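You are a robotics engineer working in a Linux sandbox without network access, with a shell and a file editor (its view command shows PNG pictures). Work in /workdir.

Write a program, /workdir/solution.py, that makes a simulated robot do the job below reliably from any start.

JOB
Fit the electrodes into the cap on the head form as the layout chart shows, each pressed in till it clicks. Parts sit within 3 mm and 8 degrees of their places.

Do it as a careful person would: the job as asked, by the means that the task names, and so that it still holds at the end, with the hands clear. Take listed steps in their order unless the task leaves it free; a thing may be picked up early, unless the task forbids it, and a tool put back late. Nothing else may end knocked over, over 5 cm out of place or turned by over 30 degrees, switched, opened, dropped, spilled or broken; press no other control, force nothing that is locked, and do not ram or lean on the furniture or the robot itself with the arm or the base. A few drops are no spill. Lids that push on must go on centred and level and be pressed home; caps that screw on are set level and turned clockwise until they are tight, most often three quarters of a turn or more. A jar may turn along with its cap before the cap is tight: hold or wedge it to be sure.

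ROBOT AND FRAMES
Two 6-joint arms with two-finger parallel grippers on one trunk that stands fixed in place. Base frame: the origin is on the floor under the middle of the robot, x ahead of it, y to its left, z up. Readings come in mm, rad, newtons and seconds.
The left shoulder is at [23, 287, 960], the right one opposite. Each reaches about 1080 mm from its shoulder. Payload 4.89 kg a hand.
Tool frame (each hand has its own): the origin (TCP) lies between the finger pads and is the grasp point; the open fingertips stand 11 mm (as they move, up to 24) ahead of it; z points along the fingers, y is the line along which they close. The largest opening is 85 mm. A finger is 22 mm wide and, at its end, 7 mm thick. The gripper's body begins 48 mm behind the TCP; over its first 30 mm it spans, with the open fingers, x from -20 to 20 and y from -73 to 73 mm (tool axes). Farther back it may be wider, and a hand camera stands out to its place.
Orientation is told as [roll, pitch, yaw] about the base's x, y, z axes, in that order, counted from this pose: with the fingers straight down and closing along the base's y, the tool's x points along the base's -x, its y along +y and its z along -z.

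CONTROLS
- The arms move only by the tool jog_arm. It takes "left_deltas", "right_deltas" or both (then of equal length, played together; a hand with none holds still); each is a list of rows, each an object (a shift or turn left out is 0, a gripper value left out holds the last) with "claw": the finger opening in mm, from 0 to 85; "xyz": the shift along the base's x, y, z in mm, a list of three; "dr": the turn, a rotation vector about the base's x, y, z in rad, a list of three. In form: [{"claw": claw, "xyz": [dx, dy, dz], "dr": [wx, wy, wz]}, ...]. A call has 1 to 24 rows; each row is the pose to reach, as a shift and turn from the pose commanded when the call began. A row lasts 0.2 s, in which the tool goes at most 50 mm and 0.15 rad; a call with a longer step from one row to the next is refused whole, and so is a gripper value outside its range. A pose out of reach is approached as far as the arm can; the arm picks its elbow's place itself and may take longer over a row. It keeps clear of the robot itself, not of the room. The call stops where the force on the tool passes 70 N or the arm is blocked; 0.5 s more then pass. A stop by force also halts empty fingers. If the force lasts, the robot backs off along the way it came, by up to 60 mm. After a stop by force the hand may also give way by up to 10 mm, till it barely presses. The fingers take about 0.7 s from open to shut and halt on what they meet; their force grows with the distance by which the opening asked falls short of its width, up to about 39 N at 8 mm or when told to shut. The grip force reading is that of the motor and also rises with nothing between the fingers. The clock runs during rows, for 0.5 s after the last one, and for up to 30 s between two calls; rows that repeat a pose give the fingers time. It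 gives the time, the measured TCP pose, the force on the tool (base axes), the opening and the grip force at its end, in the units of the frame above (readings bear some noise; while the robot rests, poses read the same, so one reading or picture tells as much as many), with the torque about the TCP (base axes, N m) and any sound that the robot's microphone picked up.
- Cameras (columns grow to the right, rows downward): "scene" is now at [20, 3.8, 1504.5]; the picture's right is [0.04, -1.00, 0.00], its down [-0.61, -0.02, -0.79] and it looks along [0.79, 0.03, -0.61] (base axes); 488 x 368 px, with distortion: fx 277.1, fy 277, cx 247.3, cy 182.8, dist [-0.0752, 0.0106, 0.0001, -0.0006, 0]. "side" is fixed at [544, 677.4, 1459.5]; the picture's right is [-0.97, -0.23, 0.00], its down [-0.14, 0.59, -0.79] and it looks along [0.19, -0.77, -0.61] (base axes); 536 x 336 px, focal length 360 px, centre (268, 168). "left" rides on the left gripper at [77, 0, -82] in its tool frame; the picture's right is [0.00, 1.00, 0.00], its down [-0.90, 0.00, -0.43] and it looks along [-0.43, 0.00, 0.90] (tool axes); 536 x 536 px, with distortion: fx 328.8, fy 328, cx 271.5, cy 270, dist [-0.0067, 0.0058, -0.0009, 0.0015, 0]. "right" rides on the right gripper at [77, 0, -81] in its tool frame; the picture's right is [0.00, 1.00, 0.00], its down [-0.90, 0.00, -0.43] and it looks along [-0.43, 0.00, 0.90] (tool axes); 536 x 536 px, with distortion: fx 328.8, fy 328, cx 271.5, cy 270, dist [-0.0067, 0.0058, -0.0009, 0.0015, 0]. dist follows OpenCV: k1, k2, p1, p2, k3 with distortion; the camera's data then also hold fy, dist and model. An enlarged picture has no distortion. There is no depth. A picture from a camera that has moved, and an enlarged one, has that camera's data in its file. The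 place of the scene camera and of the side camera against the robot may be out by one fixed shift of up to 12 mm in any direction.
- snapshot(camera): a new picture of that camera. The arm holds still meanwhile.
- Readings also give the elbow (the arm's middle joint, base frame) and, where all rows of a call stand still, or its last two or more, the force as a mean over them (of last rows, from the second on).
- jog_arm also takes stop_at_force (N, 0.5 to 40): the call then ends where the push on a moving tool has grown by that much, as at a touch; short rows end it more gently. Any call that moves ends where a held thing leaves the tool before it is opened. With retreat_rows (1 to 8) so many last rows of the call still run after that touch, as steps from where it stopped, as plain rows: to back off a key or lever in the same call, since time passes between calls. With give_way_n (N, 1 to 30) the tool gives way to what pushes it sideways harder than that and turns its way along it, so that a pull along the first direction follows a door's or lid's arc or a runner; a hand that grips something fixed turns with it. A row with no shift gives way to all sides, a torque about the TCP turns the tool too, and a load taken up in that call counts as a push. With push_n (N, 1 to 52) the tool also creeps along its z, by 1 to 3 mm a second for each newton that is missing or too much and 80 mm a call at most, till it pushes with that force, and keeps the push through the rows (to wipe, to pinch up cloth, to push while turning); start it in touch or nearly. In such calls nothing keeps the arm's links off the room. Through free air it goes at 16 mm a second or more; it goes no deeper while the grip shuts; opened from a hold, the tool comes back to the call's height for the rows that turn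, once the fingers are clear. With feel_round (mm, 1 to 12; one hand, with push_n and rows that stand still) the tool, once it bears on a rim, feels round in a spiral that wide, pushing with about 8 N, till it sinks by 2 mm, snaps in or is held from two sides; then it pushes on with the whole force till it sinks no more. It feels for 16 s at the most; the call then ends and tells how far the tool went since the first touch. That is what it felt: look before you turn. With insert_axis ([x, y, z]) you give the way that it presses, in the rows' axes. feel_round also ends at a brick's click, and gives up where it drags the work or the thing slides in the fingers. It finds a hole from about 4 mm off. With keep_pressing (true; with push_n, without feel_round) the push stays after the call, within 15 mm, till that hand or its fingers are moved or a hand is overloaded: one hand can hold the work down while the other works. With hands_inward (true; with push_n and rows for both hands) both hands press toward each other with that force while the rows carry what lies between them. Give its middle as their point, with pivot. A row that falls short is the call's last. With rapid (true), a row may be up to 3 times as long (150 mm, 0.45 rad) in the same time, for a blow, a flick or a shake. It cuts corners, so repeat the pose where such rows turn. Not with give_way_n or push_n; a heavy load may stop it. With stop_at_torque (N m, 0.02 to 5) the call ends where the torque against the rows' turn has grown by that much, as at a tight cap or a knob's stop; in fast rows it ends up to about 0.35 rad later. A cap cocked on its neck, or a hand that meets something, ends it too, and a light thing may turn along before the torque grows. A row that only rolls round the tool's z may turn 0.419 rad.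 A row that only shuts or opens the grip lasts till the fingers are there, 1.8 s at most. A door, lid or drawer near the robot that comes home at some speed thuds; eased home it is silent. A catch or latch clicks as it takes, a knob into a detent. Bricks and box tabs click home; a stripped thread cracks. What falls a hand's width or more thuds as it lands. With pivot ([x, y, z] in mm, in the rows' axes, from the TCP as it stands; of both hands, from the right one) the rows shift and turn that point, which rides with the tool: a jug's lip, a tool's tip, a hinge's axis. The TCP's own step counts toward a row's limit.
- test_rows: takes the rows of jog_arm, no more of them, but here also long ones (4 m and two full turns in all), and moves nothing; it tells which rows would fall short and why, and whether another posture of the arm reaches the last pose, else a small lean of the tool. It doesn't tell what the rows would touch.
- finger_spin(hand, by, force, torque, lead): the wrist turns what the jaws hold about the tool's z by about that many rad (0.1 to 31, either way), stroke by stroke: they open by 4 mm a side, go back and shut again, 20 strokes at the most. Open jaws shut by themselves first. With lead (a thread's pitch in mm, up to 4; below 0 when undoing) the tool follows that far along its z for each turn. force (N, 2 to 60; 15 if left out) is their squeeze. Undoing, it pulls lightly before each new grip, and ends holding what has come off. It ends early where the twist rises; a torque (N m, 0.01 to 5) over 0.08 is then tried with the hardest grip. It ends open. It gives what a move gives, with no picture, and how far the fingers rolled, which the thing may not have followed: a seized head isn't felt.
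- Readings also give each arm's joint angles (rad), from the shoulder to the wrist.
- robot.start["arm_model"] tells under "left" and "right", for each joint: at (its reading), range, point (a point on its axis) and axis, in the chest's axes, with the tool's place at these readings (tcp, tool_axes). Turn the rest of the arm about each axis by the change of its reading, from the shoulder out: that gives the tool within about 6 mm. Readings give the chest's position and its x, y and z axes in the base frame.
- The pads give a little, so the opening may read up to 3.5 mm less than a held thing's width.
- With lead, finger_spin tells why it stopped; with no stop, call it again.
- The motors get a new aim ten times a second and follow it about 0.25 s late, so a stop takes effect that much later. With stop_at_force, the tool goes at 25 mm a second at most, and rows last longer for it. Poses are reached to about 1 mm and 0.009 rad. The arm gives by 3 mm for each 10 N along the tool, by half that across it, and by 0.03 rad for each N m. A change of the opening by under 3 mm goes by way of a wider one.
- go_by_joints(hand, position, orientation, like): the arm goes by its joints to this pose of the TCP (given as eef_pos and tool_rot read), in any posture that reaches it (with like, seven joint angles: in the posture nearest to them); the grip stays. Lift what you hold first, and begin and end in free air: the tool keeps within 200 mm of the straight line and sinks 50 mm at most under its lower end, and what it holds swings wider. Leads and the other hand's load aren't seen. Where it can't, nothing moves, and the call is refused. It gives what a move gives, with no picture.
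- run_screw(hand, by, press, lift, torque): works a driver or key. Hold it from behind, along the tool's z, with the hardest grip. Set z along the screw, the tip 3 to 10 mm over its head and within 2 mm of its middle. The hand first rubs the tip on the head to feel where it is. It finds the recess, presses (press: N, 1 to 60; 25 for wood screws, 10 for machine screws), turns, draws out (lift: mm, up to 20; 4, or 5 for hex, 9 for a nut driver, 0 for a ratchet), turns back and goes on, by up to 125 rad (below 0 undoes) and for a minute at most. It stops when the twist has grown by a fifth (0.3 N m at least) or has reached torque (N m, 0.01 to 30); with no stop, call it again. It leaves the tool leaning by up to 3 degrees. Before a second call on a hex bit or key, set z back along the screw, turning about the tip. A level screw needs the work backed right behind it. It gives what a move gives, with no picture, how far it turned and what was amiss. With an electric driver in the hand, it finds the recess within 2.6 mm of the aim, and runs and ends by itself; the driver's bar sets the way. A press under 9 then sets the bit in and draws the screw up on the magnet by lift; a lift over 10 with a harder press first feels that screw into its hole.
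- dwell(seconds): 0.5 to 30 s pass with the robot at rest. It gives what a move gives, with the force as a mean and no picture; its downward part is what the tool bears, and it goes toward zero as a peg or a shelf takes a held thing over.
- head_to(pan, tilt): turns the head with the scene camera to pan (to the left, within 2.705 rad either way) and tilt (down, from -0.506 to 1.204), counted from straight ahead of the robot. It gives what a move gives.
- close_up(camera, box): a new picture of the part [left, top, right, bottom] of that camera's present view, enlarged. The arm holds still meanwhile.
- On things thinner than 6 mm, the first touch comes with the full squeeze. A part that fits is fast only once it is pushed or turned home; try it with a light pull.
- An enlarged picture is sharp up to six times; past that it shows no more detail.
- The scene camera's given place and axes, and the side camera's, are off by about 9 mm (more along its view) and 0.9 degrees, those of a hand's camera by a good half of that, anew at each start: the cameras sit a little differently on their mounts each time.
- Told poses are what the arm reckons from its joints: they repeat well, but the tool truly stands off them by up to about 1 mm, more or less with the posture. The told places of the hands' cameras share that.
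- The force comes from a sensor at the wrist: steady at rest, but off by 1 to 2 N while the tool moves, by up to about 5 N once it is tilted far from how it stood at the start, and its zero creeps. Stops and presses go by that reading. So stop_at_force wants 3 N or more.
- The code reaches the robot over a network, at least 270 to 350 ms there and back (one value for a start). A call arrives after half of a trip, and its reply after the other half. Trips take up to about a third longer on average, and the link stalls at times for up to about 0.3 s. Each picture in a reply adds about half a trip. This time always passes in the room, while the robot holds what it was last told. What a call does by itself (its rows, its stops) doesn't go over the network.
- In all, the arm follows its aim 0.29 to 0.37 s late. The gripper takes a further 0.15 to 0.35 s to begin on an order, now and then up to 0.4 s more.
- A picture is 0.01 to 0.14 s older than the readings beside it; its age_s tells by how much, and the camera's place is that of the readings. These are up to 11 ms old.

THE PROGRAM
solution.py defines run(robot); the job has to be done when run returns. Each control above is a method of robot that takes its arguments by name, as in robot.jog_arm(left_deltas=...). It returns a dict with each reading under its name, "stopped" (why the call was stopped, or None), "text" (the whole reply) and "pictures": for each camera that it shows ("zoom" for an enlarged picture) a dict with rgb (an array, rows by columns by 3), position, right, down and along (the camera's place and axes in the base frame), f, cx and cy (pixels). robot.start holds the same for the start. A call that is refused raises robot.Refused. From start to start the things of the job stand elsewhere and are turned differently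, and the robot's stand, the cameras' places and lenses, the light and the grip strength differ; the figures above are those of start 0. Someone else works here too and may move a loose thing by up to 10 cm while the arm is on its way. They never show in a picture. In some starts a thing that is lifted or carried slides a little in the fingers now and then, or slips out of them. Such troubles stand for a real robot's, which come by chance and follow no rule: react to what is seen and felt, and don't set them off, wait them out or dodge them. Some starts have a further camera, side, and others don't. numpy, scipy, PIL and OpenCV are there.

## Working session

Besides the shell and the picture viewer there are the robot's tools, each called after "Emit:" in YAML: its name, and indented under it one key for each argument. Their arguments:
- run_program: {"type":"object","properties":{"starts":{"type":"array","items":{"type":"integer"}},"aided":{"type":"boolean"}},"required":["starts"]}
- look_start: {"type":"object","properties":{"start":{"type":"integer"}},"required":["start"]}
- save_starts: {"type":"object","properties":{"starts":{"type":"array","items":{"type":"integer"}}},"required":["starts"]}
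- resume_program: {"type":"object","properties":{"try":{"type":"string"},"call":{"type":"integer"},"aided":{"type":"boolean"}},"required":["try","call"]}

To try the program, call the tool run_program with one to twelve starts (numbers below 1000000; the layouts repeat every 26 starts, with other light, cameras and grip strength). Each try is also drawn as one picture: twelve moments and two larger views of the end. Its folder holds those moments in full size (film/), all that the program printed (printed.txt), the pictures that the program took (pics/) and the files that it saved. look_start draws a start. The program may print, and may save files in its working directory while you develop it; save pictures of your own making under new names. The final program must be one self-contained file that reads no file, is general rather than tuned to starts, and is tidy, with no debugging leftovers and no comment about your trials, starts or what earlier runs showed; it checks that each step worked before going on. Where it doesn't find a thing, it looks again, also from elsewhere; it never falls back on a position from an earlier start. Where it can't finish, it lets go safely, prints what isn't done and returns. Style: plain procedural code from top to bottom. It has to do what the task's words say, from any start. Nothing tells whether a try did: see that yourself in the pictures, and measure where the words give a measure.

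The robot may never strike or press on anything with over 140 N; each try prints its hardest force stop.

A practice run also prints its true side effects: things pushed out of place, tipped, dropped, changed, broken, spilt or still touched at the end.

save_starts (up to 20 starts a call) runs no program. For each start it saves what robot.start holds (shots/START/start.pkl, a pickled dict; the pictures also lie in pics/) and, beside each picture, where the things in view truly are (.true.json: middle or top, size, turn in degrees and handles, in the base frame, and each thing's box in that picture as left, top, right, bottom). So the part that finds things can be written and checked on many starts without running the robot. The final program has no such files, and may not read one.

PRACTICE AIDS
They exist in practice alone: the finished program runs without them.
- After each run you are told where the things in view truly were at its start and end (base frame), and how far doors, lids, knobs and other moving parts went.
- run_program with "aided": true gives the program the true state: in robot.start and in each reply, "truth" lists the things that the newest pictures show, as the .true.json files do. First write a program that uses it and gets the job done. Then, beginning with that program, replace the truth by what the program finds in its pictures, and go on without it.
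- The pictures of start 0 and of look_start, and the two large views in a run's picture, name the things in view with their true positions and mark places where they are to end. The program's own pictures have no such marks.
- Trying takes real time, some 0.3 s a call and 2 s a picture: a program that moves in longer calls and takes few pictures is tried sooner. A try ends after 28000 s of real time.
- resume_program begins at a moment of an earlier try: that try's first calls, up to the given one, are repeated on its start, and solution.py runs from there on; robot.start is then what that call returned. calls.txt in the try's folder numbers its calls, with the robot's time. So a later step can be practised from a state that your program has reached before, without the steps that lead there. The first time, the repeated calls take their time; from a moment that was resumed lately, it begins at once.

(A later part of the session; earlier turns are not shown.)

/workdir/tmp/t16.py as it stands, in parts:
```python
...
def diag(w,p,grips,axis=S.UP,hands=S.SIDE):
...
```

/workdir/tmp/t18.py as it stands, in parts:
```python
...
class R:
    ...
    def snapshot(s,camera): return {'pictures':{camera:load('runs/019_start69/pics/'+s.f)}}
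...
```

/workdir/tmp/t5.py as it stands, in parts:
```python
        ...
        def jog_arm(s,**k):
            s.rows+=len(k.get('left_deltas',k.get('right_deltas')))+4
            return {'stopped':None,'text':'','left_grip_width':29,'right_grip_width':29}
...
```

```bash
cd /workdir && sed -n 760,1180p solution.py
```

```text
            world["head"] = level_pose(head[0], yaw_of(head))
        novelty = np.minimum(novelty, difference) if seen else difference
        seen.append((view["told"], to_local(view["pose"], to_base(head, HOLDERS))))
        if len(seen) == 6:
            break
    if len(seen) < 4:
        return False

    def misfit(values):
        holders = to_base(level_pose(values[6:9], values[9]), HOLDERS)
        errors = [to_base(mounted(told, values[:6]), points) - holders for told, points in seen]
        return np.r_[np.ravel(errors), values[:6] * [0.1, 0.1, 0.1, 30, 30, 30]]

    result = least_squares(misfit, np.r_[np.zeros(6), world["head"][0], yaw_of(world["head"])], x_scale="jac")
    if np.sqrt(np.mean(result.fun ** 2)) > 1.0:
        return False
    world["mount"][hand] = result.x[:6]
    world["head"] = world["head_for"][hand] = level_pose(result.x[6:9], result.x[9])
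    world["table"] = result.x[8] - HEAD_HEIGHT
    return True


# ---------------------------------------------------------------- the chart

def chart_axes(yaws):
    return turn(np.multiply.outer(yaws, UP)) @ turn((CHART_LEAN - np.pi / 2) * LEFT)


def find_chart(world, view):
    """The chart's pose that puts its discs on coloured patches and the gaps between them on paper."""
    coloured = np.any([view["masks"][colour] for colour in COLOURS], 0)
    coloured = cv2.morphologyEx(coloured.astype(np.uint8), cv2.MORPH_CLOSE, np.ones((3, 3)))
    spots = (DISCS[:, None] + 14 * round_about(UP, 6)).reshape(-1, 3)
    gaps = np.array([(row, col, 0) for row in np.arange(-2.5, 3) for col in np.arange(-2.5, 3)])
    gaps = gaps * np.r_[CHART_PITCH, 0]
    not_paper = coloured | view["masks"]["wood"]
    axes = chart_axes(yaw_of(world["head"]) + np.arange(-0.9, 0.91, 0.05))
    middles = [middle for colour in COLOURS for middle, area in zip(*patches(view["masks"][colour])[1:])
               if area > 0.15 * (40 * view["f"] / 1300) ** 2]
    best = (0.0, None)
    for pixel in middles:
        for disc in DISCS:
            anchor = at_height(view, pixel, world["table"] + CHART_HEIGHT + disc[0] * np.cos(CHART_LEAN))
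            if norm(anchor - world["head"][0]) < 650:
                origins = anchor - axes @ disc
                on, off = (project(view, origins[:, None] + points @ axes.transpose(0, 2, 1))
                           for points in (spots, gaps))
                scores = sample(coloured, on).sum(1) / 6 - sample(not_paper, off).sum(1)
                if scores.max() > best[0]:
                    best = scores.max(), (origins[scores.argmax()], axes[scores.argmax()])
    return best


def refine_chart(view, chart):
    """Shift and turn the chart on the table till its discs cover the coloured patches best."""
    coloured = np.float32(np.any([view["masks"][colour] for colour in COLOURS], 0))
    coloured = cv2.GaussianBlur(coloured, (0, 0), 1.5 * pixels_per_mm(view, chart[0]))
    rings = [(DISCS[:, None] + radius * round_about(UP, 16)).reshape(-1, 3) for radius in (17, 23)]

    def moved(change):
        return chart[0] + np.r_[change[:2], 0], turn(change[2] / 100 * UP) @ chart[1]

    def mismatch(change):
        on, off = (sample(coloured, project(view, to_base(moved(change), ring))) for ring in rings)
        return off.sum() - on.sum()

    simplex = np.vstack([np.zeros(3), 6 * np.eye(3)])
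    return moved(minimize(mismatch, simplex[0], method="Nelder-Mead",
                          options={"initial_simplex": simplex, "xatol": 0.2, "fatol": 0.05}).x)


def read_discs(world, view):
    """Note the colour of each disc that shows plainly; None for a white one, which stays empty."""
    chart = world["chart"]
    paper = np.percentile(sample(view["grey"], project(view, to_base(chart, DISCS + [0, 23.5, 0]))), 75)
    in_sight = sight_margin(world, view["pose"][0], to_base(chart, DISCS + 20 * UP)) > 12
    for site in np.flatnonzero(in_sight):
        rim = project(view, to_base(chart, DISCS[site] + 16 * round_about(UP, 24)))
        letters = project(view, to_base(chart, DISCS[site] + np.mgrid[-6:7, -10:11, 0:1].reshape(3, -1).T))
        shares = {colour: sample(view["masks"][colour], rim).mean() for colour in COLOURS}
        colour = max(shares, key=shares.get)
        ground = np.percentile(sample(view["grey"], rim), 30)
        ink = np.percentile(sample(view["grey"], letters), 8)
        if shares[colour] > 0.6:
            world["layout"][site] = colour
        elif sum(shares.values()) < 0.1 and ground > 0.7 * paper and 0 < ink < 0.7 * ground:
            world["layout"][site] = None


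def place_chart(world):
    """Find roughly where the chart stands, so that the arms can keep clear of it."""
    for aim in (None, (0.3, 0.6), (-0.3, 0.6), (0.8, 0.6)):
        if aim:
            world["robot"].head_to(pan=aim[0], tilt=aim[1])
        score, chart = find_chart(world, look(world, "scene"))
        guess = chart[0] if score > 3 else to_base(world["head"], np.array([250.0, 100.0, -90.0]))
        view = look(world, "scene", guess, 220 if score > 3 else 400)
        score, chart = find_chart(world, view)
        if score > 4:
            world["chart"] = refine_chart(view, chart)
            return True
    return False


def read_chart(world):
    """Read every disc of the chart with a hand's camera, from several sides if need be."""
    earlier = []
    for hand in (hands_for(world, world["chart"][0]) * 6)[:6]:
        unread = [site for site in range(len(SITES)) if site not in world["layout"]]
        discs = to_base(world["chart"], DISCS[unread] + 20 * UP)
        if go_and_see(world, hand, discs, (330, 420, 520), world["chart"][1][:, 2], earlier):
            wide = look(world, hand)
            view = look(world, hand, world["chart"][0], 190)
            score, chart = find_chart(world, view)
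            if score > 4:
                world["chart"] = refine_chart(view, chart)
                read_discs(world, view)
                scan_table(world, wide)
            if len(world["layout"]) == len(SITES):
                return True
            earlier.append(view["pose"][0])
    return False


# ---------------------------------------------------------------- the table and the electrodes

def open_pixels(world, view):
    """Where a hand's camera sees past the head form, the chart and its own fingers to the table."""
    hand, (rows, columns) = view["camera"], view["grey"].shape
    grid = np.stack(np.meshgrid(np.linspace(0, columns, 2 * 60 + 1)[1::2],
                                np.linspace(0, rows, 2 * 60 + 1)[1::2]), -1).reshape(-1, 2)
    points = at_height(view, grid - 0.5, world["table"] + 18)
    fingers = [(to_base(world["pose"][hand], sphere[:3]), sphere[3])
               for sphere in tool_spheres(world["opening"][hand]) if sphere[2] > -70]
    margin = sight_margin(world, view["pose"][0], points, fingers)
    margin = np.minimum(margin, 650 - norm(points - view["pose"][0]))
    return cv2.resize(np.float32(np.clip(margin, -20, 20)).reshape(60, 60), (columns, rows)) > 1


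def map_table(world, view, clear):
    """Mark as free each cell through which bare wood is seen, at the height of the racks."""
    wood = despeckle(view["masks"]["wood"] & clear)
    _, labels, stats, middles = cv2.connectedComponentsWithStats(1 - wood)
    ranges = to_local(view["pose"], at_height(view, middles, world["table"]))[:, 2]
    small = stats[:, 4] * (ranges / view["f"]) ** 2 < 900
    small &= ~np.isin(np.arange(len(small)), np.r_[labels[[0, -1]].ravel(), labels[:, [0, -1]].ravel()])
    cells = np.moveaxis(np.indices(MAP_SHAPE), 0, -1) * MAP_CELL + MAP_CORNER
    cells = np.dstack([cells, np.full(MAP_SHAPE, world["table"] + RACK_HEIGHT)])
    world["free"] |= sample((wood > 0) | small[labels], project(view, cells)) > 0.99
    world["free"] |= (abs(to_local(world["head"], cells)[..., :2]) < FOOT_PLATE + 14).all(-1)
    world["room"] = np.maximum(distance_transform_edt(world["free"]) - 0.5, 0) * MAP_CELL
    outline = cv2.convexHull(cv2.findNonZero(despeckle(world["free"], 21)))
    top = cv2.fillConvexPoly(np.zeros(MAP_SHAPE, np.uint8), outline, 1)
    world["inland"] = distance_transform_edt(top) * MAP_CELL


def over_table(world, point):
    """Whether the table has been seen on two opposite sides of a point."""
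    nearby = point + np.multiply.outer((0, 16, 30, 60), round_about(UP, 12))
    sides = world["free"][map_cells(nearby)].any(0)
    return (sides[:6] & sides[6:]).any()


def scan_table(world, view):
    """Bring the map and the list of loose electrodes up to date with a hand camera's view."""
    clear = open_pixels(world, view)
    map_table(world, view, clear)
    depth = distance_transform_edt(np.pad(clear, 1))[1:-1, 1:-1]

    def plainly_seen(point, margin):
        return sample(depth, project(view, point[None]))[0] > margin * pixels_per_mm(view, point)

    seen, known = [], [one["centre"] for one in world["loose"]]
    for colour in COLOURS:
        for middle, area in zip(*electrode_patches(view, colour, world["table"] + 17)[1:]):
            heights = (place[2] for place in known
                       if norm(project(view, place) - middle) < 8 * pixels_per_mm(view, place))
            centre = at_height(view, middle, next(heights, world["table"] + 17))
            size = area / pixels_per_mm(view, centre) ** 2
            if 85 < size < 900 and plainly_seen(centre, 2) and over_table(world, centre):
                seen.append({"colour": colour, "centre": centre})
    world["loose"] = seen + [one for one in world["loose"] if not plainly_seen(one["centre"], 12)
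                             and all(norm(one["centre"] - new["centre"]) > 18 for new in seen)]
    world["unseen"] = [point for point in world["unseen"] if not plainly_seen(point + 17 * UP, 12)]


def search_table(world):
    """Look at the part of the table that is nearest to the head form and not yet seen."""
    points = np.array(world["unseen"])
    nearest = points[norm(points - world["head"][0]).argmin()]
    target = points[norm(points - nearest) < 160].mean(0) / 2 + nearest / 2 + 17 * UP
    for hand in hands_for(world, target):
        if go_and_see(world, hand, [target, nearest + 17 * UP], (340, 420)):
            scan_table(world, look(world, hand))
            break
    world["unseen"] = [point for point in world["unseen"] if norm(point - nearest) > 30]


def sight(view, colour, near):
    """A view with the patch of a colour that is nearest to a point, and its outline; or None."""
    scale = pixels_per_mm(view, near)
    labels, middles, areas = electrode_patches(view, colour, near[2])
    large = areas > 60 * scale ** 2
    distances = np.where(large, norm(middles - project(view, near)) / scale, np.inf)
    if not (distances < 18).any():
        return None
    core = labels == distances.argmin() + 1
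    others = np.r_[False, large][labels] & ~core
    away = distance_transform_edt(~core) / scale
    if others.any():
        away[~core & (distance_transform_edt(~others) < 3 * scale)] = np.inf
    image = cv2.GaussianBlur(view["image"], (0, 0), 1.0)
    tint = image / (image.sum(2, keepdims=True) + 0.02)
    around = (away > 3) & (away < 5)
    likeness = tint @ (np.median(tint[core], 0) - np.median(tint[around], 0))
    least = 0.25 * np.median(likeness[core]) + 0.75 * np.percentile(likeness[around], 92)
    shaded = (away < 3) & (likeness > least)
    labels = cv2.connectedComponents(despeckle(core | shaded, 5))[1]
    patch = labels == np.bincount(labels[core]).argmax()
    return {**view, "patch": patch, "outline": (np.argwhere(patch)[:, ::-1] @ DIRECTIONS.T).max(0) + 0.3}


def outline_errors(seen, centre, axis):
    """How far, in mm, an electrode at some pose would reach past an outline in each direction."""
    ring = round_about(axis, 40)
    points = np.vstack([centre + along * axis + radius * ring for along, radius in BODY_PROFILE])
    return ((project(seen, points) @ DIRECTIONS.T).max(0) - seen["outline"]) / pixels_per_mm(seen, centre)


def fit_pose(sightings, centre, axis, level=False):
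    """The misfit, centre and axis that match some outlines best; if level, at the same height and tilt."""
    freedom = np.array([1, 1, 0, 0, 0, 0.1] if level else [1, 1, 1, 0.1, 0.1, 0.1])

    def pose(change):
        return centre + (change * freedom)[:3], turn((change * freedom)[3:]) @ axis

    def errors(change):
        return np.concatenate([change / 300] + [outline_errors(seen, *pose(change)) for seen in sightings])

    result = least_squares(errors, np.zeros(6), loss="soft_l1", f_scale=0.1, max_nfev=60)
    return np.minimum(abs(result.fun[6:]), 1).mean(), *pose(result.x)


def pin_evidence(seen, centre, axis):
    """How much a view tells for the pin being at the lower end of an axis, and not at the upper."""
    toward = unit(seen["pose"][0] - centre)
    if abs(axis @ toward) > 0.55:
        facing = np.sign(axis @ toward)
        face = centre + facing * BODY_HALF * axis + 2.5 * round_about(axis, 8)
        return facing * (2 * sample(seen["patch"], project(seen, face)).mean() - 1)
    contrasts = []
    for way in (-axis, axis):
        points = (centre + np.linspace(14.5, 17, 4)[:, None, None] * way
                  + np.linspace(-7, 7, 29)[:, None] * unit(np.cross(axis, toward)))
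        profile = np.stack([sample(seen["image"][..., channel], project(seen, points)).mean(0)
                            for channel in range(3)], -1)
        contrasts.append(norm(profile[2:] - profile[:-2]).sum() / max(profile.mean(), 0.01))
    return (contrasts[0] - contrasts[1]) / max(sum(contrasts), 0.01)


def middle_of(seen, height):
    return at_height(seen, 2 * seen["outline"] @ DIRECTIONS / len(DIRECTIONS), height)


def measure_standing(world, seen):
    """The centre and axis of an electrode that plainly stands on the table; else None."""
    error, centre, axis = fit_pose([seen], middle_of(seen, world["table"] + rest_height(UP)), UP, True)
    return (centre, axis) if error < 0.2 and pin_evidence(seen, centre, axis) > 0 else None


def measure_anyhow(world, sightings):
    """The centre and axis of an electrode that rests in any way, from two views; or None."""
    start = middle_of(sightings[0], world["table"] + 15)
    error, centre, axis = min((fit_pose(sightings, start, axis) for axis in (UP, *round_about(UP, 8)[:4])),
                              key=lambda fit: fit[0])
    if sum(pin_evidence(seen, centre, axis) for seen in sightings) < 0:
        axis = -axis
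    if abs(axis[2]) > 0.96:
        axis = np.sign(axis[2]) * UP
    elif abs(axis[2]) < 0.2:
        axis = unit(axis * [1, 1, 0])
    if centre[2] < world["table"] + rest_height(axis) + 3:
        centre = middle_of(sightings[0], world["table"] + rest_height(axis))
        _, centre, axis = fit_pose(sightings[:1], centre, axis, True)
    return (centre, axis) if error < 0.6 else None


def measure_slide(world, hand):
    """How far the held electrode has slid across the line of sight, in the tool's frame."""
    held, tool = world["held"][hand], world["pose"][hand]
    centre = to_base(tool, held["centre"])
    seen = sight(look(world, hand, centre, 35), held["colour"], centre)
    if seen is None:
        return np.zeros(3)
    errors = outline_errors(seen, centre, tool[1] @ held["axis"])
    upper, lower = (np.median(errors[side * DIRECTIONS[:, 1] > 0.9]) for side in (-1, 1))
    return np.median([0, upper, -lower]) * unit(np.cross(held["centre"] - CAMERA_PLACE, LEFT))


# ---------------------------------------------------------------- planning
# A grip is an electrode's centre and axis in the tool's frame, with the fingers' opening before it.

def grip_at(tilt, centre, cost, opening=OPEN):
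    return {"centre": np.array(centre, float), "axis": np.array([np.sin(tilt), 0, -np.cos(tilt)]),
            "cost": cost, "opening": opening}


def top_grip(degrees, cover, opening=OPEN, lean=0.0):
    """A grip over so much of an electrode's top, which is tilted along the pads and may lean across."""
    tilt = np.radians(degrees)
    axis = np.array([np.sin(tilt), 0, -np.cos(tilt)])
    through = np.array([-6 * np.clip(2 * tilt, -1, 1), 0, PAD_TIP - 5])
    pad_reach = PAD_HALF_WIDTH * abs(np.sin(tilt)) + PAD_TIP * np.cos(tilt)
    centre = through - axis * (pad_reach - cover + BODY_HALF + through @ axis)
    grip = grip_at(tilt, centre, 1.5 * abs(tilt) + 0.2 * (14 - cover) + 10 * abs(lean), opening)
    return {**grip, "axis": turn(lean * AHEAD) @ axis}


FITTING_GRIPS = [top_grip(tilt, cover)
                 for tilt in (0, 15, -15, 30, -30, 45, -45, 55, 63) for cover in (14, 10)]
ROUGH_GRIPS = [top_grip(tilt, cover, WIDE_OPEN)
               for tilt in (0, 15, -15, 28, -28, 40, -40, 50, -48, 58, 65) for cover in (15, 13)]
ROUGH_GRIPS += [top_grip(tilt, 11, WIDE_OPEN, lean)
                for tilt in (0, 15, -15, 30, -30, 45, -45) for lean in (-0.24, 0.24)]
RAISING_GRIPS = [grip_at(np.pi / 3, (4.0, 0, 20.8), 2.0), grip_at(np.pi / 3, (5.0, 0, 22.5), 3.0)]
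LAYING_GRIPS = [grip_at(np.pi / 2, (0, 0, 19.0), 0.0), grip_at(-np.pi / 2, (0, 0, 19.0), 0.0),
                grip_at(-2 * np.pi / 3, (-3.0, 0, 24.3), 2.0)]
SHUT_FINGERS = grip_at(0.0, (0, 0, PAD_TIP + BODY_HALF), 0.0)


def seat(head, site):
    """The centre and axis of an electrode that is home in a holder."""
    return to_base(head, HOLDERS[site] + BODY_HALF * NORMALS[site]), head[1] @ NORMALS[site]


def way_in(position, rotation, normal=None):
    """Three positions of the tool that lead down to the table, or along a holder's normal."""
    if normal is None:
        above = position + np.interp(-rotation[..., 2:, 2], (0.55, 0.7), (5, 18)) * UP
        return np.stack([above - 45 * rotation[..., 2], above, position], -2)
    return np.stack([position + lift * normal for lift in (32, 15, 0)], -2)


def way_costs(world, hand, ways, rotations, opening, site=None, place=None):
    """The cost of each way in: high near one that failed, infinite if out of reach or not clear."""
    postures = to_postures(hand, ways.reshape(-1, 3), np.repeat(rotations, 3, 0))
    costs = strain(postures).reshape(-1, 3).max(1)
    for position, rotation in world["failed_ways"]:
        turned_alike = (rotations * rotation).sum((1, 2)) > 1 + 2 * np.cos(0.4)
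        costs += 4 * (turned_alike & (norm(ways.reshape(-1, 3, 3)[:, 2] - position) < 20))
    usable = np.isfinite(costs)
    if usable.any():
        things, table = (gaps.reshape(-1, 3).min(1) for gaps in clearance(
            world, hand, postures[np.repeat(usable, 3)], opening, None, site, place))
        tightness = 3 * np.exp(-np.maximum(things, 0) / 4)
        costs[usable] += np.where((things > 0.5) & (table > 0), tightness, np.inf)
    return costs


def approaches(world, hand, grips, centre, axis, site=None):
    """For each grip, the cost and the tool's rotation of the best way in to an electrode's pose."""
    sideways = round_about(axis, 120 if world["thorough"] else 36)
    frames = np.stack([np.cross(sideways, axis), sideways, np.broadcast_to(axis, sideways.shape)], 2)
    axes = np.array([grip["axis"] for grip in grips])
    across = unit(np.cross(LEFT, axes))
    rotations = frames @ np.stack([across, np.cross(axes, across), axes], 1)[:, None]
    positions = np.array([centre - turned @ grip["centre"] for turned, grip in zip(rotations, grips)])
    ways = way_in(positions, rotations, None if site is None else axis)
    costs = way_costs(world, hand, ways, rotations.reshape(-1, 3, 3), grips[0]["opening"], site, centre)
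    costs = costs.reshape(len(grips), -1)
    return costs.min(1), rotations[np.arange(len(grips)), costs.argmin(1)]


def open_sites(world, colour=None):
    """The holders still to be filled. The far ones come first, so that no hand reaches over a full one."""
    sites = [site for site, wanted in world["layout"].items()
             if wanted and site not in world["fitted"] and colour in (None, wanted)]
    return sorted(sites, key=lambda site: -seat(world["head"], site)[0][0])


def holder_costs(world, colour):
    """For each hand and open holder of a colour, the cost of going there with each fitting grip."""
    return {(hand, site): 5 * rank + approaches(world, hand, FITTING_GRIPS, *seat(head, site), site)[0]
            for hand, head in world["head_for"].items()
            for rank, site in enumerate(open_sites(world, colour))}


def cheapest(plans):
    possible = (plan for plan in plans if np.isfinite(plan["cost"]))
    return min(possible, key=lambda plan: plan["cost"], default=None)


def plan_fitting(world, centre, axis, to_holders):
    """The best way to take a standing electrode straight to a holder, or None."""
    picks = {hand: approaches(world, hand, FITTING_GRIPS, centre, axis) for hand in world["head_for"]}
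    return cheapest({"cost": pick + fit + grip["cost"] + 0.4 * (hand != world["active"]), "hand": hand,
                     "grip": grip, "rotation": rotation, "site": site}
                    for (hand, site), fits in to_holders.items()
                    for grip, pick, rotation, fit in zip(FITTING_GRIPS, *picks[hand], fits))


def free_spots(world, near):
    """Places on the table with room for an electrode and the hand, the best first."""
    spots = table_points(world, 500, 45)
    headroom = np.minimum(head_distance(world, spots + 130 * UP), chart_distance(world, spots))
    room = np.min([world["room"][map_cells(spots)], headroom - 35]
                  + [norm(spots[:, :2] - one["centre"][:2]) - 15 for one in world["loose"]], 0)
    costs = (norm(spots - near) + 2 * norm(spots[:, :2] - [600, 0])
             - 6 * np.minimum(room, 80) - 4 * np.minimum(headroom, 180))
    return spots[room > 35][np.argsort(costs[room > 35])][:25]


def can_go_on(world, centre, axis, to_holders):
    """Whether an electrode that is set down so can be stood up or, if it stands, be fitted."""
    if axis[2] < 0.5:
        return any(np.isfinite(approaches(world, hand, RAISING_GRIPS, centre, axis)[0]).any()
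                   for hand in world["head_for"])
    return to_holders is None or plan_fitting(world, centre, axis, to_holders) is not None


def plan_transfer(world, centre, axis, grips, new_axes, height, to_holders=None):
```

```bash
cd /workdir && sed -n 1180,1580p solution.py
```

```text
def plan_transfer(world, centre, axis, grips, new_axes, height, to_holders=None):
    """A way to set an electrode down on a free spot, from where it can go on; or None."""
    picks = [{"cost": cost + grip["cost"], "hand": hand, "grip": grip, "rotation": rotation}
             for hand in world["head_for"]
             for grip, cost, rotation in zip(grips, *approaches(world, hand, grips, centre, axis))
             if np.isfinite(cost)]
    for spot in free_spots(world, centre) + height * UP if picks else []:
        plan = cheapest({**pick, "rest": (spot, new_axis), "cost": pick["cost"]
                         + approaches(world, pick["hand"], [pick["grip"]], spot, new_axis)[0][0]}
                        for new_axis in new_axes if can_go_on(world, spot, new_axis, to_holders)
                        for pick in picks)
        if plan:
            return plan
    return None


def shut_in(world, centre):
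    """Whether a full cap would bar or narrow the arms' way to an electrode, lying or else standing."""
    full = {**world, "fitted": [site for site, colour in world["layout"].items() if colour]}
    for grips, height in ((ROUGH_GRIPS[::2], BODY_RADIUS), (FITTING_GRIPS[::2], rest_height(UP))):
        place = np.r_[centre[:2], world["table"] + height]
        now, later = (min(approaches(state, hand, grips, place, UP)[0].min() for hand in world["head_for"])
                      for state in (world, full))
        if np.isfinite(now):
            return later > now + 0.5
    return False


def plan_move(world, one, to_holders):
    """What to do with an electrode: fit it, stand it up, lay it handily or just get it into the open.

    One that lies and has given trouble is moved in a plainer way, even if it might be stood up.
    """
    centre, axis, tries = one["centre"], one["axis"], one["tries"]
    plan = plan_fitting(world, centre, axis, to_holders) if axis[2] > 0.5 else None
    if axis[2] > -0.5 and (plan is None or shut_in(world, centre)):
        grips = FITTING_GRIPS + RAISING_GRIPS
        plan = plan_transfer(world, centre, axis, grips, [UP], rest_height(UP), to_holders) or plan
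    if axis[2] <= 0.5 and (plan is None or tries >= 2):
        plan = plan_transfer(world, centre, axis, LAYING_GRIPS, round_about(UP, 8), BODY_RADIUS) or plan
    if axis[2] < 0.96 and tries >= (3 if plan else 1):
        plan = plan_transfer(world, centre, UP, ROUGH_GRIPS, [UP], rest_height(axis)) or plan
    return plan


def choose_next(world, electrodes):
    """The electrode to handle next, the hand to look at it, and the costs of going to its holders.

    First come those that a full cap would shut in, and last those that have given trouble.
    Among equals it is the easiest one of the colour that is needed next.
    """
    ranks = [one["tries"] - 3 * shut_in(world, one["centre"]) for one in electrodes]
    electrodes = [one for one, rank in zip(electrodes, ranks) if rank == min(ranks)]
    colours = [one["colour"] for one in electrodes]
    colour = next(world["layout"][site] for site in open_sites(world) if world["layout"][site] in colours)
    to_holders = holder_costs(world, colour)
    alike = [one for one in electrodes if one["colour"] == colour]
    plans = [plan_fitting(world, one["centre"], UP, to_holders) for one in alike]
    index = np.argmin([plan["cost"] if plan else norm(one["centre"]) for one, plan in zip(alike, plans)])
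    hand = plans[index]["hand"] if plans[index] else hands_for(world, alike[index]["centre"])[0]
    return alike[index], hand, to_holders


# ---------------------------------------------------------------- handling

def force_on(world, hand):
    return np.array(world["reading"][f"{hand}_force"], float)


def holds(world, hand, grip):
    """Whether the shut fingers stand as far apart as an electrode in this grip would keep them."""
    return 14.0 < world["reading"][f"{hand}_grip_width"] < grip["opening"] - 9.5


def press(world, hand, direction, distance, force, zero):
    """Creep along a direction, yielding sideways, till a holder clicks or the push reaches a force."""
    clicks = world["clicks"]
    while distance > 0:
        load = force_on(world, hand) - zero
        push = -load @ direction
        if push >= (min(force, 5) if world["clicks"] > clicks else force):
            break
        step = np.clip((force - push) * GIVE_ALONG, 1.0, 2.0)
        aside = 0.7 * GIVE_ACROSS * (load + push * direction)
        distance -= step
        if not shift(world, hand, step * direction + aside / max(norm(aside), 1)):
            break


def ease_off(world, hand, zero):
    """Let the arm relax, so that it doesn't spring aside when the fingers open."""
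    for _ in range(4):
        load, along = force_on(world, hand) - zero, world["pose"][hand][1][:, 2]
        if norm(load) < 2.0:
            break
        shift(world, hand, 0.8 * (GIVE_ACROSS * load + (GIVE_ALONG - GIVE_ACROSS) * (load @ along) * along))


def back_out(world, hand, normal=None):
    position, rotation = world["pose"][hand]
    far, middle, _ = way_in(position, rotation, normal)
    stops = ((position + middle) / 2, middle, (middle + far) / 2, far, far)
    return follow(world, hand, [(stop, rotation) for stop in stops])


def let_go(world, hand, grip, normal=None):
    """Open the fingers and leave by the way in."""
    set_fingers(world, hand, grip["opening"])
    world["held"][hand] = None
    back_out(world, hand, normal)


def go_before(world, hand, position, rotation, normal=None):
    """Travel to the far end of the way in to a pose."""
    return travel(world, hand, to_postures(hand, way_in(position, rotation, normal)[0], rotation)[0])


def forget_table(world):
    """Something has moved: all of the table may have to be looked at again, the foot plate too."""
    plate = to_base(world["head"], round_about(UP, 12) * [68, 60, 0] - HEAD_HEIGHT * UP)
    world["unseen"] = [*plate, *table_points(world, 650, 50)]


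def inspect(world, hand, one):
    """Measure how an electrode rests, from above and if in doubt from a second side; or None."""
    distances, tries = (210, 270, 340, 420), one["tries"]
    facing = unit(UP + 0.3 * min(tries, 1) * round_about(UP, 5)[2 * tries % 5])
    if not go_and_see(world, hand, one["centre"], distances, facing):
        return None
    scan_table(world, look(world, hand))
    alike = [new for new in world["loose"] if new["colour"] == one["colour"]]
    found = min(alike, key=lambda new: norm(new["centre"] - one["centre"]), default=None)
    if found is None or norm(found["centre"] - one["centre"]) > 30:
        forget_table(world)
        return None
    centre = found["centre"]
    first = sight(look(world, hand, centre, 40), one["colour"], centre)
    pose = measure_standing(world, first) if first and not tries else None
    if first and not pose and go_and_see(world, hand, centre, distances, UP, [first["pose"][0]]):
        second = sight(look(world, hand, centre, 40), one["colour"], centre)
        pose = second and measure_anyhow(world, [first, second])
    if not pose:
        return None
    found["centre"] = pose[0]
    return {**one, "centre": pose[0], "axis": pose[1]}


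def pick(world, one, plan):
    """Grip an electrode and lift it. False, with the fingers open and clear, if that fails."""
    hand, grip, rotation = plan["hand"], plan["grip"], plan["rotation"]
    position = one["centre"] - rotation @ grip["centre"]
    if not take_turn(world, hand):
        return False
    if world["opening"][hand] != grip["opening"]:
        set_fingers(world, hand, grip["opening"])
    if not go_before(world, hand, position, rotation):
        return False
    view = look(world, hand, one["centre"], 55)
    scan_table(world, view)
    seen = sight(view, one["colour"], one["centre"])
    if seen is None or np.median(abs(outline_errors(seen, one["centre"], one["axis"]))) > 1.5:
        scan_table(world, look(world, hand))
        forget_table(world)
        return False
    way = way_in(position, rotation)
    if not np.isfinite(way_costs(world, hand, way, rotation[None], grip["opening"], None, one["centre"])[0]):
        return False
    if all(move_straight(world, hand, stop, rotation, step=step, stop_at_force=8)
           for stop, step in zip(way[1:], (5, 3))):
        tool = read_pose(world["reading"], hand)
        set_fingers(world, hand, 0)
        if holds(world, hand, grip):
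            world["loose"] = [other for other in world["loose"] if norm(other["centre"] - one["centre"]) > 15]
            world["held"][hand] = {**grip, "colour": one["colour"],
                                   "centre": to_local(tool, one["centre"]) * [1, 0, 1],
                                   "axis": unit(rotation @ grip["axis"] @ tool[1] * [1, 0, 1])}
            back_out(world, hand)
            return True
    world["failed_ways"].append((position, rotation))
    let_go(world, hand, grip)
    return False


def bring(world, hand, centre, axis, site=None):
    """Carry the held electrode before a place. False if there is no way or it was lost on it."""
    held = world["held"][hand]
    costs, rotations = approaches(world, hand, [held], centre, axis, site)
    position, normal = centre - rotations[0] @ held["centre"], None if site is None else axis
    return (np.isfinite(costs[0]) and go_before(world, hand, position, rotations[0], normal)
            and holds(world, hand, held))


def aligned(world, hand, centre, axis):
    """The tool's pose, turned as little as may be, that has the held electrode at a pose."""
    held, rotation = world["held"][hand], world["pose"][hand][1]
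    rotation = turn_between(rotation @ held["axis"], axis) @ rotation
    return centre - rotation @ held["centre"], rotation


def set_down(world, hand, centre, axis):
    """Lower the held electrode till it touches the table, and let go. True if it is down."""
    held = world["held"][hand]
    if not bring(world, hand, centre, axis):
        return False
    position, rotation = aligned(world, hand, centre, axis)
    if not move_straight(world, hand, position + 18 * UP, rotation, step=12, rest=2):
        back_out(world, hand)
        return False
    zero = force_on(world, hand)
    if move_straight(world, hand, position + 3 * UP, rotation, step=2, stop_at_force=4):
        press(world, hand, -UP, 6, 1.5, zero)
    ease_off(world, hand, zero)
    let_go(world, hand, held)
    world["loose"].append({"colour": held["colour"], "centre": centre})
    return True


def insert(world, hand, site):
    """Press the held electrode into a holder till it clicks, and let go. False if it didn't click."""
    held, (centre, normal) = world["held"][hand], seat(world["head"], site)
    if not bring(world, hand, centre, normal, site):
        return False
    slide = measure_slide(world, hand)
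    if norm(slide) > 0.7:
        held["centre"] = held["centre"] + slide
    if norm(slide) > 4:
        return False
    position, rotation = aligned(world, hand, centre, normal)
    zero, clicks = force_on(world, hand), world["clicks"]
    if move_straight(world, hand, position + 9 * normal, rotation, step=3, stop_at_force=6):
        press(world, hand, -normal, 17, 16, zero)
    if world["clicks"] <= clicks and holds(world, hand, held):
        ease_off(world, hand, zero)
        follow(world, hand, [world["pose"][hand]] * 3,
               push_n=16, feel_round=5, insert_axis=(-normal).tolist())
        world["pose"][hand] = read_pose(world["reading"], hand)
    if world["clicks"] <= clicks:
        world["failed_ways"].append((position, rotation))
        back_out(world, hand, normal)
        return False
    ease_off(world, hand, zero + 4 * normal)
    let_go(world, hand, held, normal)
    world["fitted"].append(site)
    return True


def give_up_hold(world, hand):
    """Lower the held electrode till something is touched, and let go."""
    shift(world, hand, (world["table"] - world["pose"][hand][0][2]) * UP, step=5, stop_at_force=5)
    let_go(world, hand, world["held"][hand])


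def deliver(world, one, plan):
    """Take the held electrode where the plan says; failing that, back to where it came from."""
    hand, held = plan["hand"], world["held"][plan["hand"]]
    for attempt in range(5):
        if not holds(world, hand, held):
            print(f"The {hand} hand has lost its {held['colour']} electrode; the table is searched again.")
            world["held"][hand] = None
            set_fingers(world, hand, OPEN)
            forget_table(world)
            return False
        if attempt == 0:
            if insert(world, hand, plan["site"]) if "site" in plan else set_down(world, hand, *plan["rest"]):
                return True
        elif set_down(world, hand, one["centre"], plan["rotation"] @ plan["grip"]["axis"]):
            return False
    give_up_hold(world, hand)
    forget_table(world)
    return False


def handle(world, one, hand, to_holders):
    """Take one loose electrode a step further: into its holder, or to a better place."""
    one = inspect(world, hand, one)
    plan = one and plan_move(world, one, to_holders)
    return bool(plan) and pick(world, one, plan) and deliver(world, one, plan)


def press_home(world, site):
    """Press on a fitted electrode's top with shut fingers."""
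    ways = [(*approaches(world, hand, [SHUT_FINGERS], *seat(head, site), site), hand)
            for hand, head in world["head_for"].items()]
    costs, rotations, hand = min(ways, key=lambda way: way[0][0])
    centre, normal = seat(world["head_for"][hand], site)
    position = centre - rotations[0] @ SHUT_FINGERS["centre"]
    if (np.isfinite(costs[0]) and take_turn(world, hand)
            and go_before(world, hand, position, rotations[0], normal)):
        set_fingers(world, hand, 0)
        zero = force_on(world, hand)
        move_straight(world, hand, position + 6 * normal, rotations[0], step=3, stop_at_force=5)
        press(world, hand, -normal, 14, 16, zero)
        back_out(world, hand, normal)
        set_fingers(world, hand, OPEN)


def check_cap(world):
    """Look down on the cap past wide open fingers; strike off any holder that shows no electrode."""
    hand = world["active"]
    if not go_and_see(world, hand, world["head"][0] + 45 * UP, (250, 320)):
        return
    set_fingers(world, hand, FULL_OPEN)
    look(world, hand)
    view = look(world, hand, world["head"][0], 120)
    set_fingers(world, hand, OPEN)
    for site in list(world["fitted"]):
        centre, normal = seat(world["head"], site)
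        spots = project(view, centre + 4 * normal + 5 * round_about(normal, 12))
        if sample(view["masks"][world["layout"][site]], spots).mean() < 0.4:
            world["fitted"].remove(site)
            forget_table(world)


# ---------------------------------------------------------------- the job

def new_world(robot):
    cameras = ("scene", *SIDE)
    return {"robot": robot, "reading": robot.start, "clicks": 0, "active": "left", "thorough": False,
            "pose": {hand: read_pose(robot.start, hand) for hand in SIDE},
            "opening": dict.fromkeys(SIDE, FULL_OPEN), "held": dict.fromkeys(SIDE),
            "mount": {camera: np.zeros(6) for camera in cameras},
            "gain": {camera: np.ones(3, np.float32) for camera in cameras}, "wide": {},
            "table": NOMINAL_TABLE, "head": None, "head_for": {}, "chart": None,
            "free": np.zeros(MAP_SHAPE, bool), "room": np.zeros(MAP_SHAPE), "inland": np.zeros(MAP_SHAPE),
            "unseen": [], "layout": {}, "fitted": [], "loose": [], "failed_ways": []}


def get_ready(world):
    """Find the head form, calibrate the hands and read the chart. Tells what is amiss, if anything."""
    for hand in SIDE:
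        park(world, hand)
        set_fingers(world, hand, OPEN)
    if not find_head(world):
        return "the head form was not found"
    if not place_chart(world):
        return "the layout chart was not found"
    for hand in ("right", "left") * 2:
        if hand not in world["head_for"]:
            calibrate(world, hand)
    if not world["head_for"]:
        return "no hand could measure the cap's holders"
    if not read_chart(world):
        return "the layout chart could not be read"
    return None


def fit_all(world):
    """Find all the electrodes that are still wanted, and handle them one by one."""
    failures, searched_again = [], False
    forget_table(world)
    for _ in range(350):
        if not open_sites(world):
            check_cap(world)
            if not open_sites(world):
                break
        wanted = [{**one, "tries": sum(norm(one["centre"] - place) < 20 for place in failures)}
                  for one in world["loose"] if open_sites(world, one["colour"])]
        at_hand = [one["colour"] for one in wanted if one["tries"] < 2]
        missing = any(len(open_sites(world, colour)) > at_hand.count(colour) for colour in COLOURS)
        wanted = [one for one in wanted if one["tries"] < 5]
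        if missing and world["unseen"]:
            search_table(world)
        elif wanted:
            one, hand, to_holders = choose_next(world, wanted)
            world["thorough"] = one["tries"] > 1
            if not handle(world, one, hand, to_holders):
                failures.append(one["centre"])
            world["thorough"] = False
        elif not searched_again:
            searched_again = True
            forget_table(world)
        else:
            break
    for site in world["fitted"][::-1]:
        if world["clicks"] < len(world["fitted"]):
            press_home(world, site)


def run(robot):
    world = new_world(robot)
    try:
        trouble = get_ready(world)
        if trouble is None:
            fit_all(world)
    except robot.Refused as refusal:
        trouble = f"the robot refused a call ({refusal})"
    for hand in SIDE:
        if world["held"][hand]:
            give_up_hold(world, hand)
        park(world, hand)
    if trouble:
        print(f"Not done: {trouble}.")
    for site in open_sites(world):
        print(f"Not done: no {world['layout'][site]} electrode is in {NAMES[site]}.")
    silent = len(world["fitted"]) - world["clicks"]
    if silent > 0:
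        print(f"Not sure: {silent} of the fitted electrodes were not heard to click.")
    elif not (trouble or open_sites(world)):
        print(f"All {len(world['fitted'])} electrodes are fitted and have clicked.")
```

```bash
cd /workdir && ls runs | tail -30; cat tmp/t26.py; for s in 87 88 89 93 95; do echo == $s; cat runs/027_start$s/printed.txt; python3 tmp/t26.py 027_start$s; done
```

```text
025_start1
025_start12
025_start24
025_start3
025_start4
025_start8
026_start73
026_start74
026_start75
026_start76
026_start77
026_start78
026_start79
026_start80
026_start81
026_start82
026_start83
026_start85
027_start86
027_start87
027_start88
027_start89
027_start90
027_start91
027_start92
027_start93
027_start94
027_start95
027_start96
027_start97
import glob,os,sys,json
import numpy as np
for d in sys.argv[1:]:
    L=[l.split() for l in open(f'runs/{d}/calls.txt')]
    pics=sorted((int(os.path.basename(f).split('_')[0]),f) for f in glob.glob(f'runs/{d}/pics/*.png')); pics=[p for p in pics if p[0]>0]
    seq=[];k=0
    for l in L:
        if l[3] in('snapshot','close_up'): seq.append((int(l[0]),l[3][0],pics[k][0])); k+=1
    first=[i for i,s in enumerate(seq) if s[0]>60 and s[1]=='s' and i>1 and seq[i-1][1]=='c' and i+1<len(seq) and seq[i+1][1]=='s' and seq[i-2][1]=='c']
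    for i in first:
        a,b=seq[i-1][0],seq[i][0]
        print(d,'last close-up call',a,'pic',seq[i-1][2],'| then',[(int(L[j][0]),round(float(L[j][1])-float(L[j-1][1]),1)) for j in range(a,b)])
== 87
The right hand has lost its red electrode; the table is searched again.
The left hand has lost its orange electrode; the table is searched again.
All 11 electrodes are fitted and have clicked.
027_start87 last close-up call 145 pic 177 | then [(146, 3.4), (147, 2.7), (148, 2.1), (149, 2.0), (150, 3.7), (151, 2.3), (152, 2.5), (153, 0.5)]
027_start87 last close-up call 328 pic 375 | then [(329, 3.4), (330, 2.5), (331, 2.0), (332, 2.0), (333, 2.4), (334, 2.2), (335, 4.7), (336, 4.4), (337, 0.4)]
== 88
The left hand has lost its blue electrode; the table is searched again.
The right hand has lost its red electrode; the table is searched again.
Not done: no red electrode is in FC3.
027_start88 last close-up call 74 pic 98 | then [(75, 0.7)]
027_start88 last close-up call 159 pic 194 | then [(160, 3.6), (161, 2.4), (162, 2.1), (163, 1.9), (164, 1.9), (165, 4.3), (166, 4.2), (167, 0.3)]
027_start88 last close-up call 364 pic 414 | then [(365, 3.5), (366, 2.5), (367, 1.9), (368, 1.9), (369, 5.1), (370, 1.8), (371, 2.3), (372, 0.3)]
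027_start88 last close-up call 526 pic 582 | then [(527, 2.8), (528, 1.3), (529, 1.3), (530, 1.3), (531, 1.3), (532, 1.3), (533, 1.3), (534, 1.3), (535, 1.3), (536, 1.2), (537, 2.3), (538, 1.9), (539, 4.5), (540, 4.2), (541, 0.3)]
== 89
The right hand has lost its orange electrode; the table is searched again.
All 11 electrodes are fitted and have clicked.
027_start89 last close-up call 304 pic 349 | then [(305, 3.4), (306, 2.6), (307, 2.2), (308, 2.0), (309, 2.9), (310, 2.2), (311, 2.8), (312, 0.4)]
== 93
The left hand has lost its green electrode; the table is searched again.
Not done: no green electrode is in Cz.
027_start93 last close-up call 66 pic 87 | then [(67, 0.7)]
027_start93 last close-up call 196 pic 233 | then [(197, 3.2), (198, 2.5), (199, 2.2), (200, 1.9), (201, 2.9), (202, 2.1), (203, 4.8), (204, 1.4), (205, 4.3), (206, 0.2)]
027_start93 last close-up call 412 pic 461 | then [(413, 2.9), (414, 1.2), (415, 1.3), (416, 1.2), (417, 1.3), (418, 1.2), (419, 1.3), (420, 1.3), (421, 1.2), (422, 2.3), (423, 1.9), (424, 2.9), (425, 0.3)]
== 95
The left hand has lost its blue electrode; the table is searched again.
Not done: no yellow electrode is in FCz.
027_start95 last close-up call 245 pic 284 | then [(246, 3.3), (247, 2.5), (248, 1.9), (249, 1.9), (250, 2.4), (251, 1.8), (252, 5.1), (253, 0.3)]
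027_start95 last close-up call 414 pic 462 | then [(415, 4.1), (416, 0.3)]
027_start95 last close-up call 489 pic 541 | then [(490, 2.6), (491, 0.3)]
```

```bash
cd /workdir && sed -n 360,375p runs/027_start88/calls.txt | cut -c1-260; echo; sed -n 194,208p runs/027_start93/calls.txt | cut -c1-260
cat > solution.py <<'E'
def run(robot):
    s = robot.start
    for k in s:
        if k not in ("pictures", "arm_model", "text") and ("eef" in k or "width" in k or "force" in k or "heard" in k or "rot" in k or "clock" in k):
            print(k, s[k])
    print(s["text"][:600])
    for h in ("left", "right"):
        robot.snapshot(camera=h)
    robot.snapshot(camera="scene")
E
```

```text
360 831.1 s close_up
361 833.7 s jog_arm
362 838.6 s jog_arm
363 839.7 s jog_arm
364 840.0 s close_up
365 843.5 s jog_arm
366 846.0 s jog_arm
367 847.9 s jog_arm
368 849.8 s jog_arm
369 854.9 s jog_arm
370 856.7 s jog_arm
371 859.0 s jog_arm
372 859.3 s snapshot
373 863.2 s jog_arm
374 863.5 s snapshot
375 866.9 s jog_arm

194 456.0 s jog_arm
195 460.8 s jog_arm
196 461.1 s close_up
197 464.3 s jog_arm
198 466.8 s jog_arm
199 469.0 s jog_arm
200 470.9 s jog_arm
201 473.8 s jog_arm
202 475.9 s jog_arm
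203 480.7 s jog_arm
204 482.1 s jog_arm
205 486.4 s jog_arm
206 486.6 s snapshot
207 492.1 s jog_arm
208 493.9 s jog_arm
```

Emit:
resume_program:
  try: "027_start93"
  call: 201

```text
start 93: the program ran to its end; ended at 475 s after 3 calls; force stops 0; side effects: cap electrode cz on the floor; picture: runs/028_start93/film.png
truly, at the start (base frame, mm): cap electrode middle [866.0, 114.0, 734.0], turned 165.0 degrees; cap electrode middle [608.0, -123.0, 734.0], turned 159.0 degrees; cap electrode middle [860.0, -45.0, 734.0], turned 110.0 degrees; cap electrode middle [770.0, 36.0, 734.0], turned -4.0 degrees; cap electrode middle [728.0, -161.0, 734.0], turned 40.0 degrees; cap electrode middle [925.0, -264.0, 734.0], turned 142.0 degrees; cap electrode middle [826.0, -315.0, 734.0], turned 136.0 degrees; cap electrode middle [697.0, -62.0, 734.0], turned -37.0 degrees; cap electrode middle [755.0, -82.0, 734.0], turned -16.0 degrees; cap electrode middle [912.0, -104.0, 734.0], turned 94.0 degrees; cap electrode middle [919.0, 103.0, 734.0], turned -125.0 degrees
truly, at the end (base frame, mm): cap electrode middle [866.0, 114.0, 734.0], turned 165.0 degrees; cap electrode middle [608.0, -123.0, 734.0], turned 159.0 degrees; cap electrode middle [106.0, 348.0, 9.0], turned -110.0 degrees; cap electrode middle [770.0, 36.0, 734.0], turned -4.0 degrees; cap electrode middle [728.0, -161.0, 734.0], turned 40.0 degrees; cap electrode middle [826.0, -315.0, 734.0], turned 136.0 degrees; cap electrode middle [893.0, -132.0, 928.0], turned 54.0 degrees; cap electrode middle [917.0, -158.0, 923.0], turned 85.0 degrees; cap electrode middle [867.0, -108.0, 923.0], turned 161.0 degrees; cap electrode middle [871.0, -154.0, 949.0], turned 175.0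 degrees; cap layout chart middle [1152.0, -303.0, 853.0], turned -126.0 degrees
truly, parts that move: electrode box catch turns from 0 (shut) to 90 (open) degrees: 0 at the start, 0 to 0 on the way, 0 at the end; white mailer right inner wall turns from 90 (shut) to 0 (open) degrees: 0 at the start, 0 to 0 on the way, 0 at the end; white mailer right wall top turns from 90 (shut) to 0 (open) degrees: 0 at the start, 0 to 0 on the way, 0 at the end; white mailer right front ear turns from 90 (shut) to 0 (open) degrees: -0 at the start, -0 to -0 on the way, -0 at the end; white mailer right outer wall turns from 90 (shut) to 0 (open) degrees: -0 at the start, -0 to -0 on the way, -0 at the end; white mailer right back ear turns from 90 (shut) to 0 (open) degrees: 0 at the start, 0 to 0 on the way, 0 at the end
clock 473.8
left_eef_pos [806.0, -120.0, 1015.4]
left_tool_rot [0.04, -0.667, -0.476]
left_force [-0.2, 0.0, 0.3]
left_grip_width 0.0
left_gripper_force 22.3
right_eef_pos [401.3, -574.3, 1198.3]
right_tool_rot [-0.002, 0.002, -0.007]
right_force [-0.1, -0.1, -0.8]
right_grip_width 28.9
right_gripper_force 0.0
heard thud, thud
clock: 473.8
left_eef_pos: [806.0, -120.0, 1015.4]
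left_tool_rot: [0.04, -0.667, -0.476]
left_force: [-0.2, 0.0, 0.3]
left_wrist_torque: [-0.03, 0.06, -0.01]
left_grip_width: 0.0
left_gripper_force: 22.3
left_joint angles: [0.492, 0.81, 0.0, 1.044, 2.52, 1.62, 0.014]
left_elbow: [328.0, 267.9, 1253.2]
right_eef_pos: [401.3, -574.3, 1198.3]
right_tool_rot: [-0.002, 0.002, -0.007]
right_force: [-0.1, -0.1, -0.8]
right_wrist_torque: [-0.03, -0.01, 0.01]
right_grip_width: 28.9
right_gripper_force: 0.0
right_joint angles: [-0.784, -0.321, 0.0, 1.693, 1.372, 1.576, -0.777]
right_elbow: [-30.2, -320.
```

```bash
cd /workdir && ls runs/028_start93 runs/028_start93/film runs/027_start93 runs/027_start93/film; cat runs/028_start93/printed.txt | tail -20
```

```text
runs/027_start93:
calls.txt
film
film.png
pics
printed.txt
solution.py

runs/027_start93/film:
00_0s.png
01_32s.png
02_73s.png
03_100s.png
04_154s.png
05_228s.png
06_332s.png
07_481s.png
08_673s.png
09_802s.png
10_939s.png
11_1098s.png

runs/028_start93:
calls.txt
film
film.png
pics
printed.txt
solution.py

runs/028_start93/film:
00_0s.png
01_24s.png
02_49s.png
03_73s.png
04_100s.png
05_125s.png
06_165s.png
07_203s.png
08_265s.png
09_332s.png
10_399s.png
11_475s.png
right_grip_width 28.9
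right_gripper_force 0.0
heard thud, thud
clock: 473.8
left_eef_pos: [806.0, -120.0, 1015.4]
left_tool_rot: [0.04, -0.667, -0.476]
left_force: [-0.2, 0.0, 0.3]
left_wrist_torque: [-0.03, 0.06, -0.01]
left_grip_width: 0.0
left_gripper_force: 22.3
left_joint angles: [0.492, 0.81, 0.0, 1.044, 2.52, 1.62, 0.014]
left_elbow: [328.0, 267.9, 1253.2]
right_eef_pos: [401.3, -574.3, 1198.3]
right_tool_rot: [-0.002, 0.002, -0.007]
right_force: [-0.1, -0.1, -0.8]
right_wrist_torque: [-0.03, -0.01, 0.01]
right_grip_width: 28.9
right_gripper_force: 0.0
right_joint angles: [-0.784, -0.321, 0.0, 1.693, 1.372, 1.576, -0.777]
right_elbow: [-30.2, -320.
```

View /workdir/runs/028_start93/film.png

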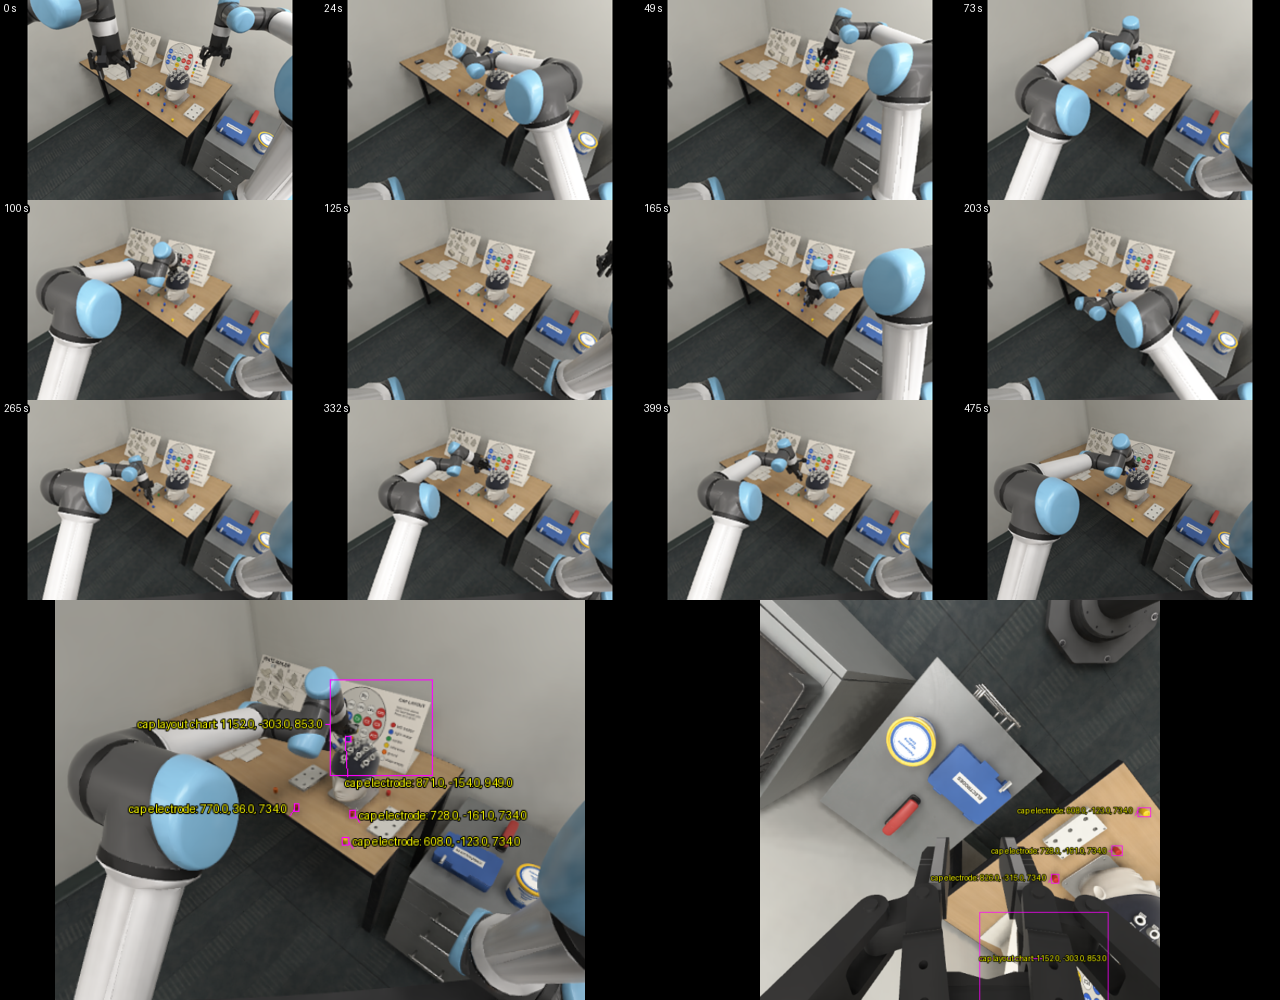

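```bash
cd /workdir && cat > solution.py <<'E'
import numpy as np
from scipy.spatial.transform import Rotation
def run(robot):
    s = robot.start
    hand = min(("left", "right"), key=lambda h: s[h + "_eef_pos"][2])
    print(hand, s[hand + "_eef_pos"], s[hand + "_tool_rot"], s[hand + "_grip_width"], s[hand + "_gripper_force"], s[hand + "_force"])
    R = Rotation.from_euler("xyz", s[hand + "_tool_rot"]).as_matrix() @ np.diag([-1., 1, -1])
    z = R[:, 2]
    rows = [{"xyz": (-z * 10 * k + np.array([0, 0, 10. * k])).tolist()} for k in range(1, 11)]
    r = robot.jog_arm(**{hand + "_deltas": rows})
    print(r[hand + "_eef_pos"], r[hand + "_grip_width"], r.get("heard"), r["stopped"])
E
```

```text
(no output)
```

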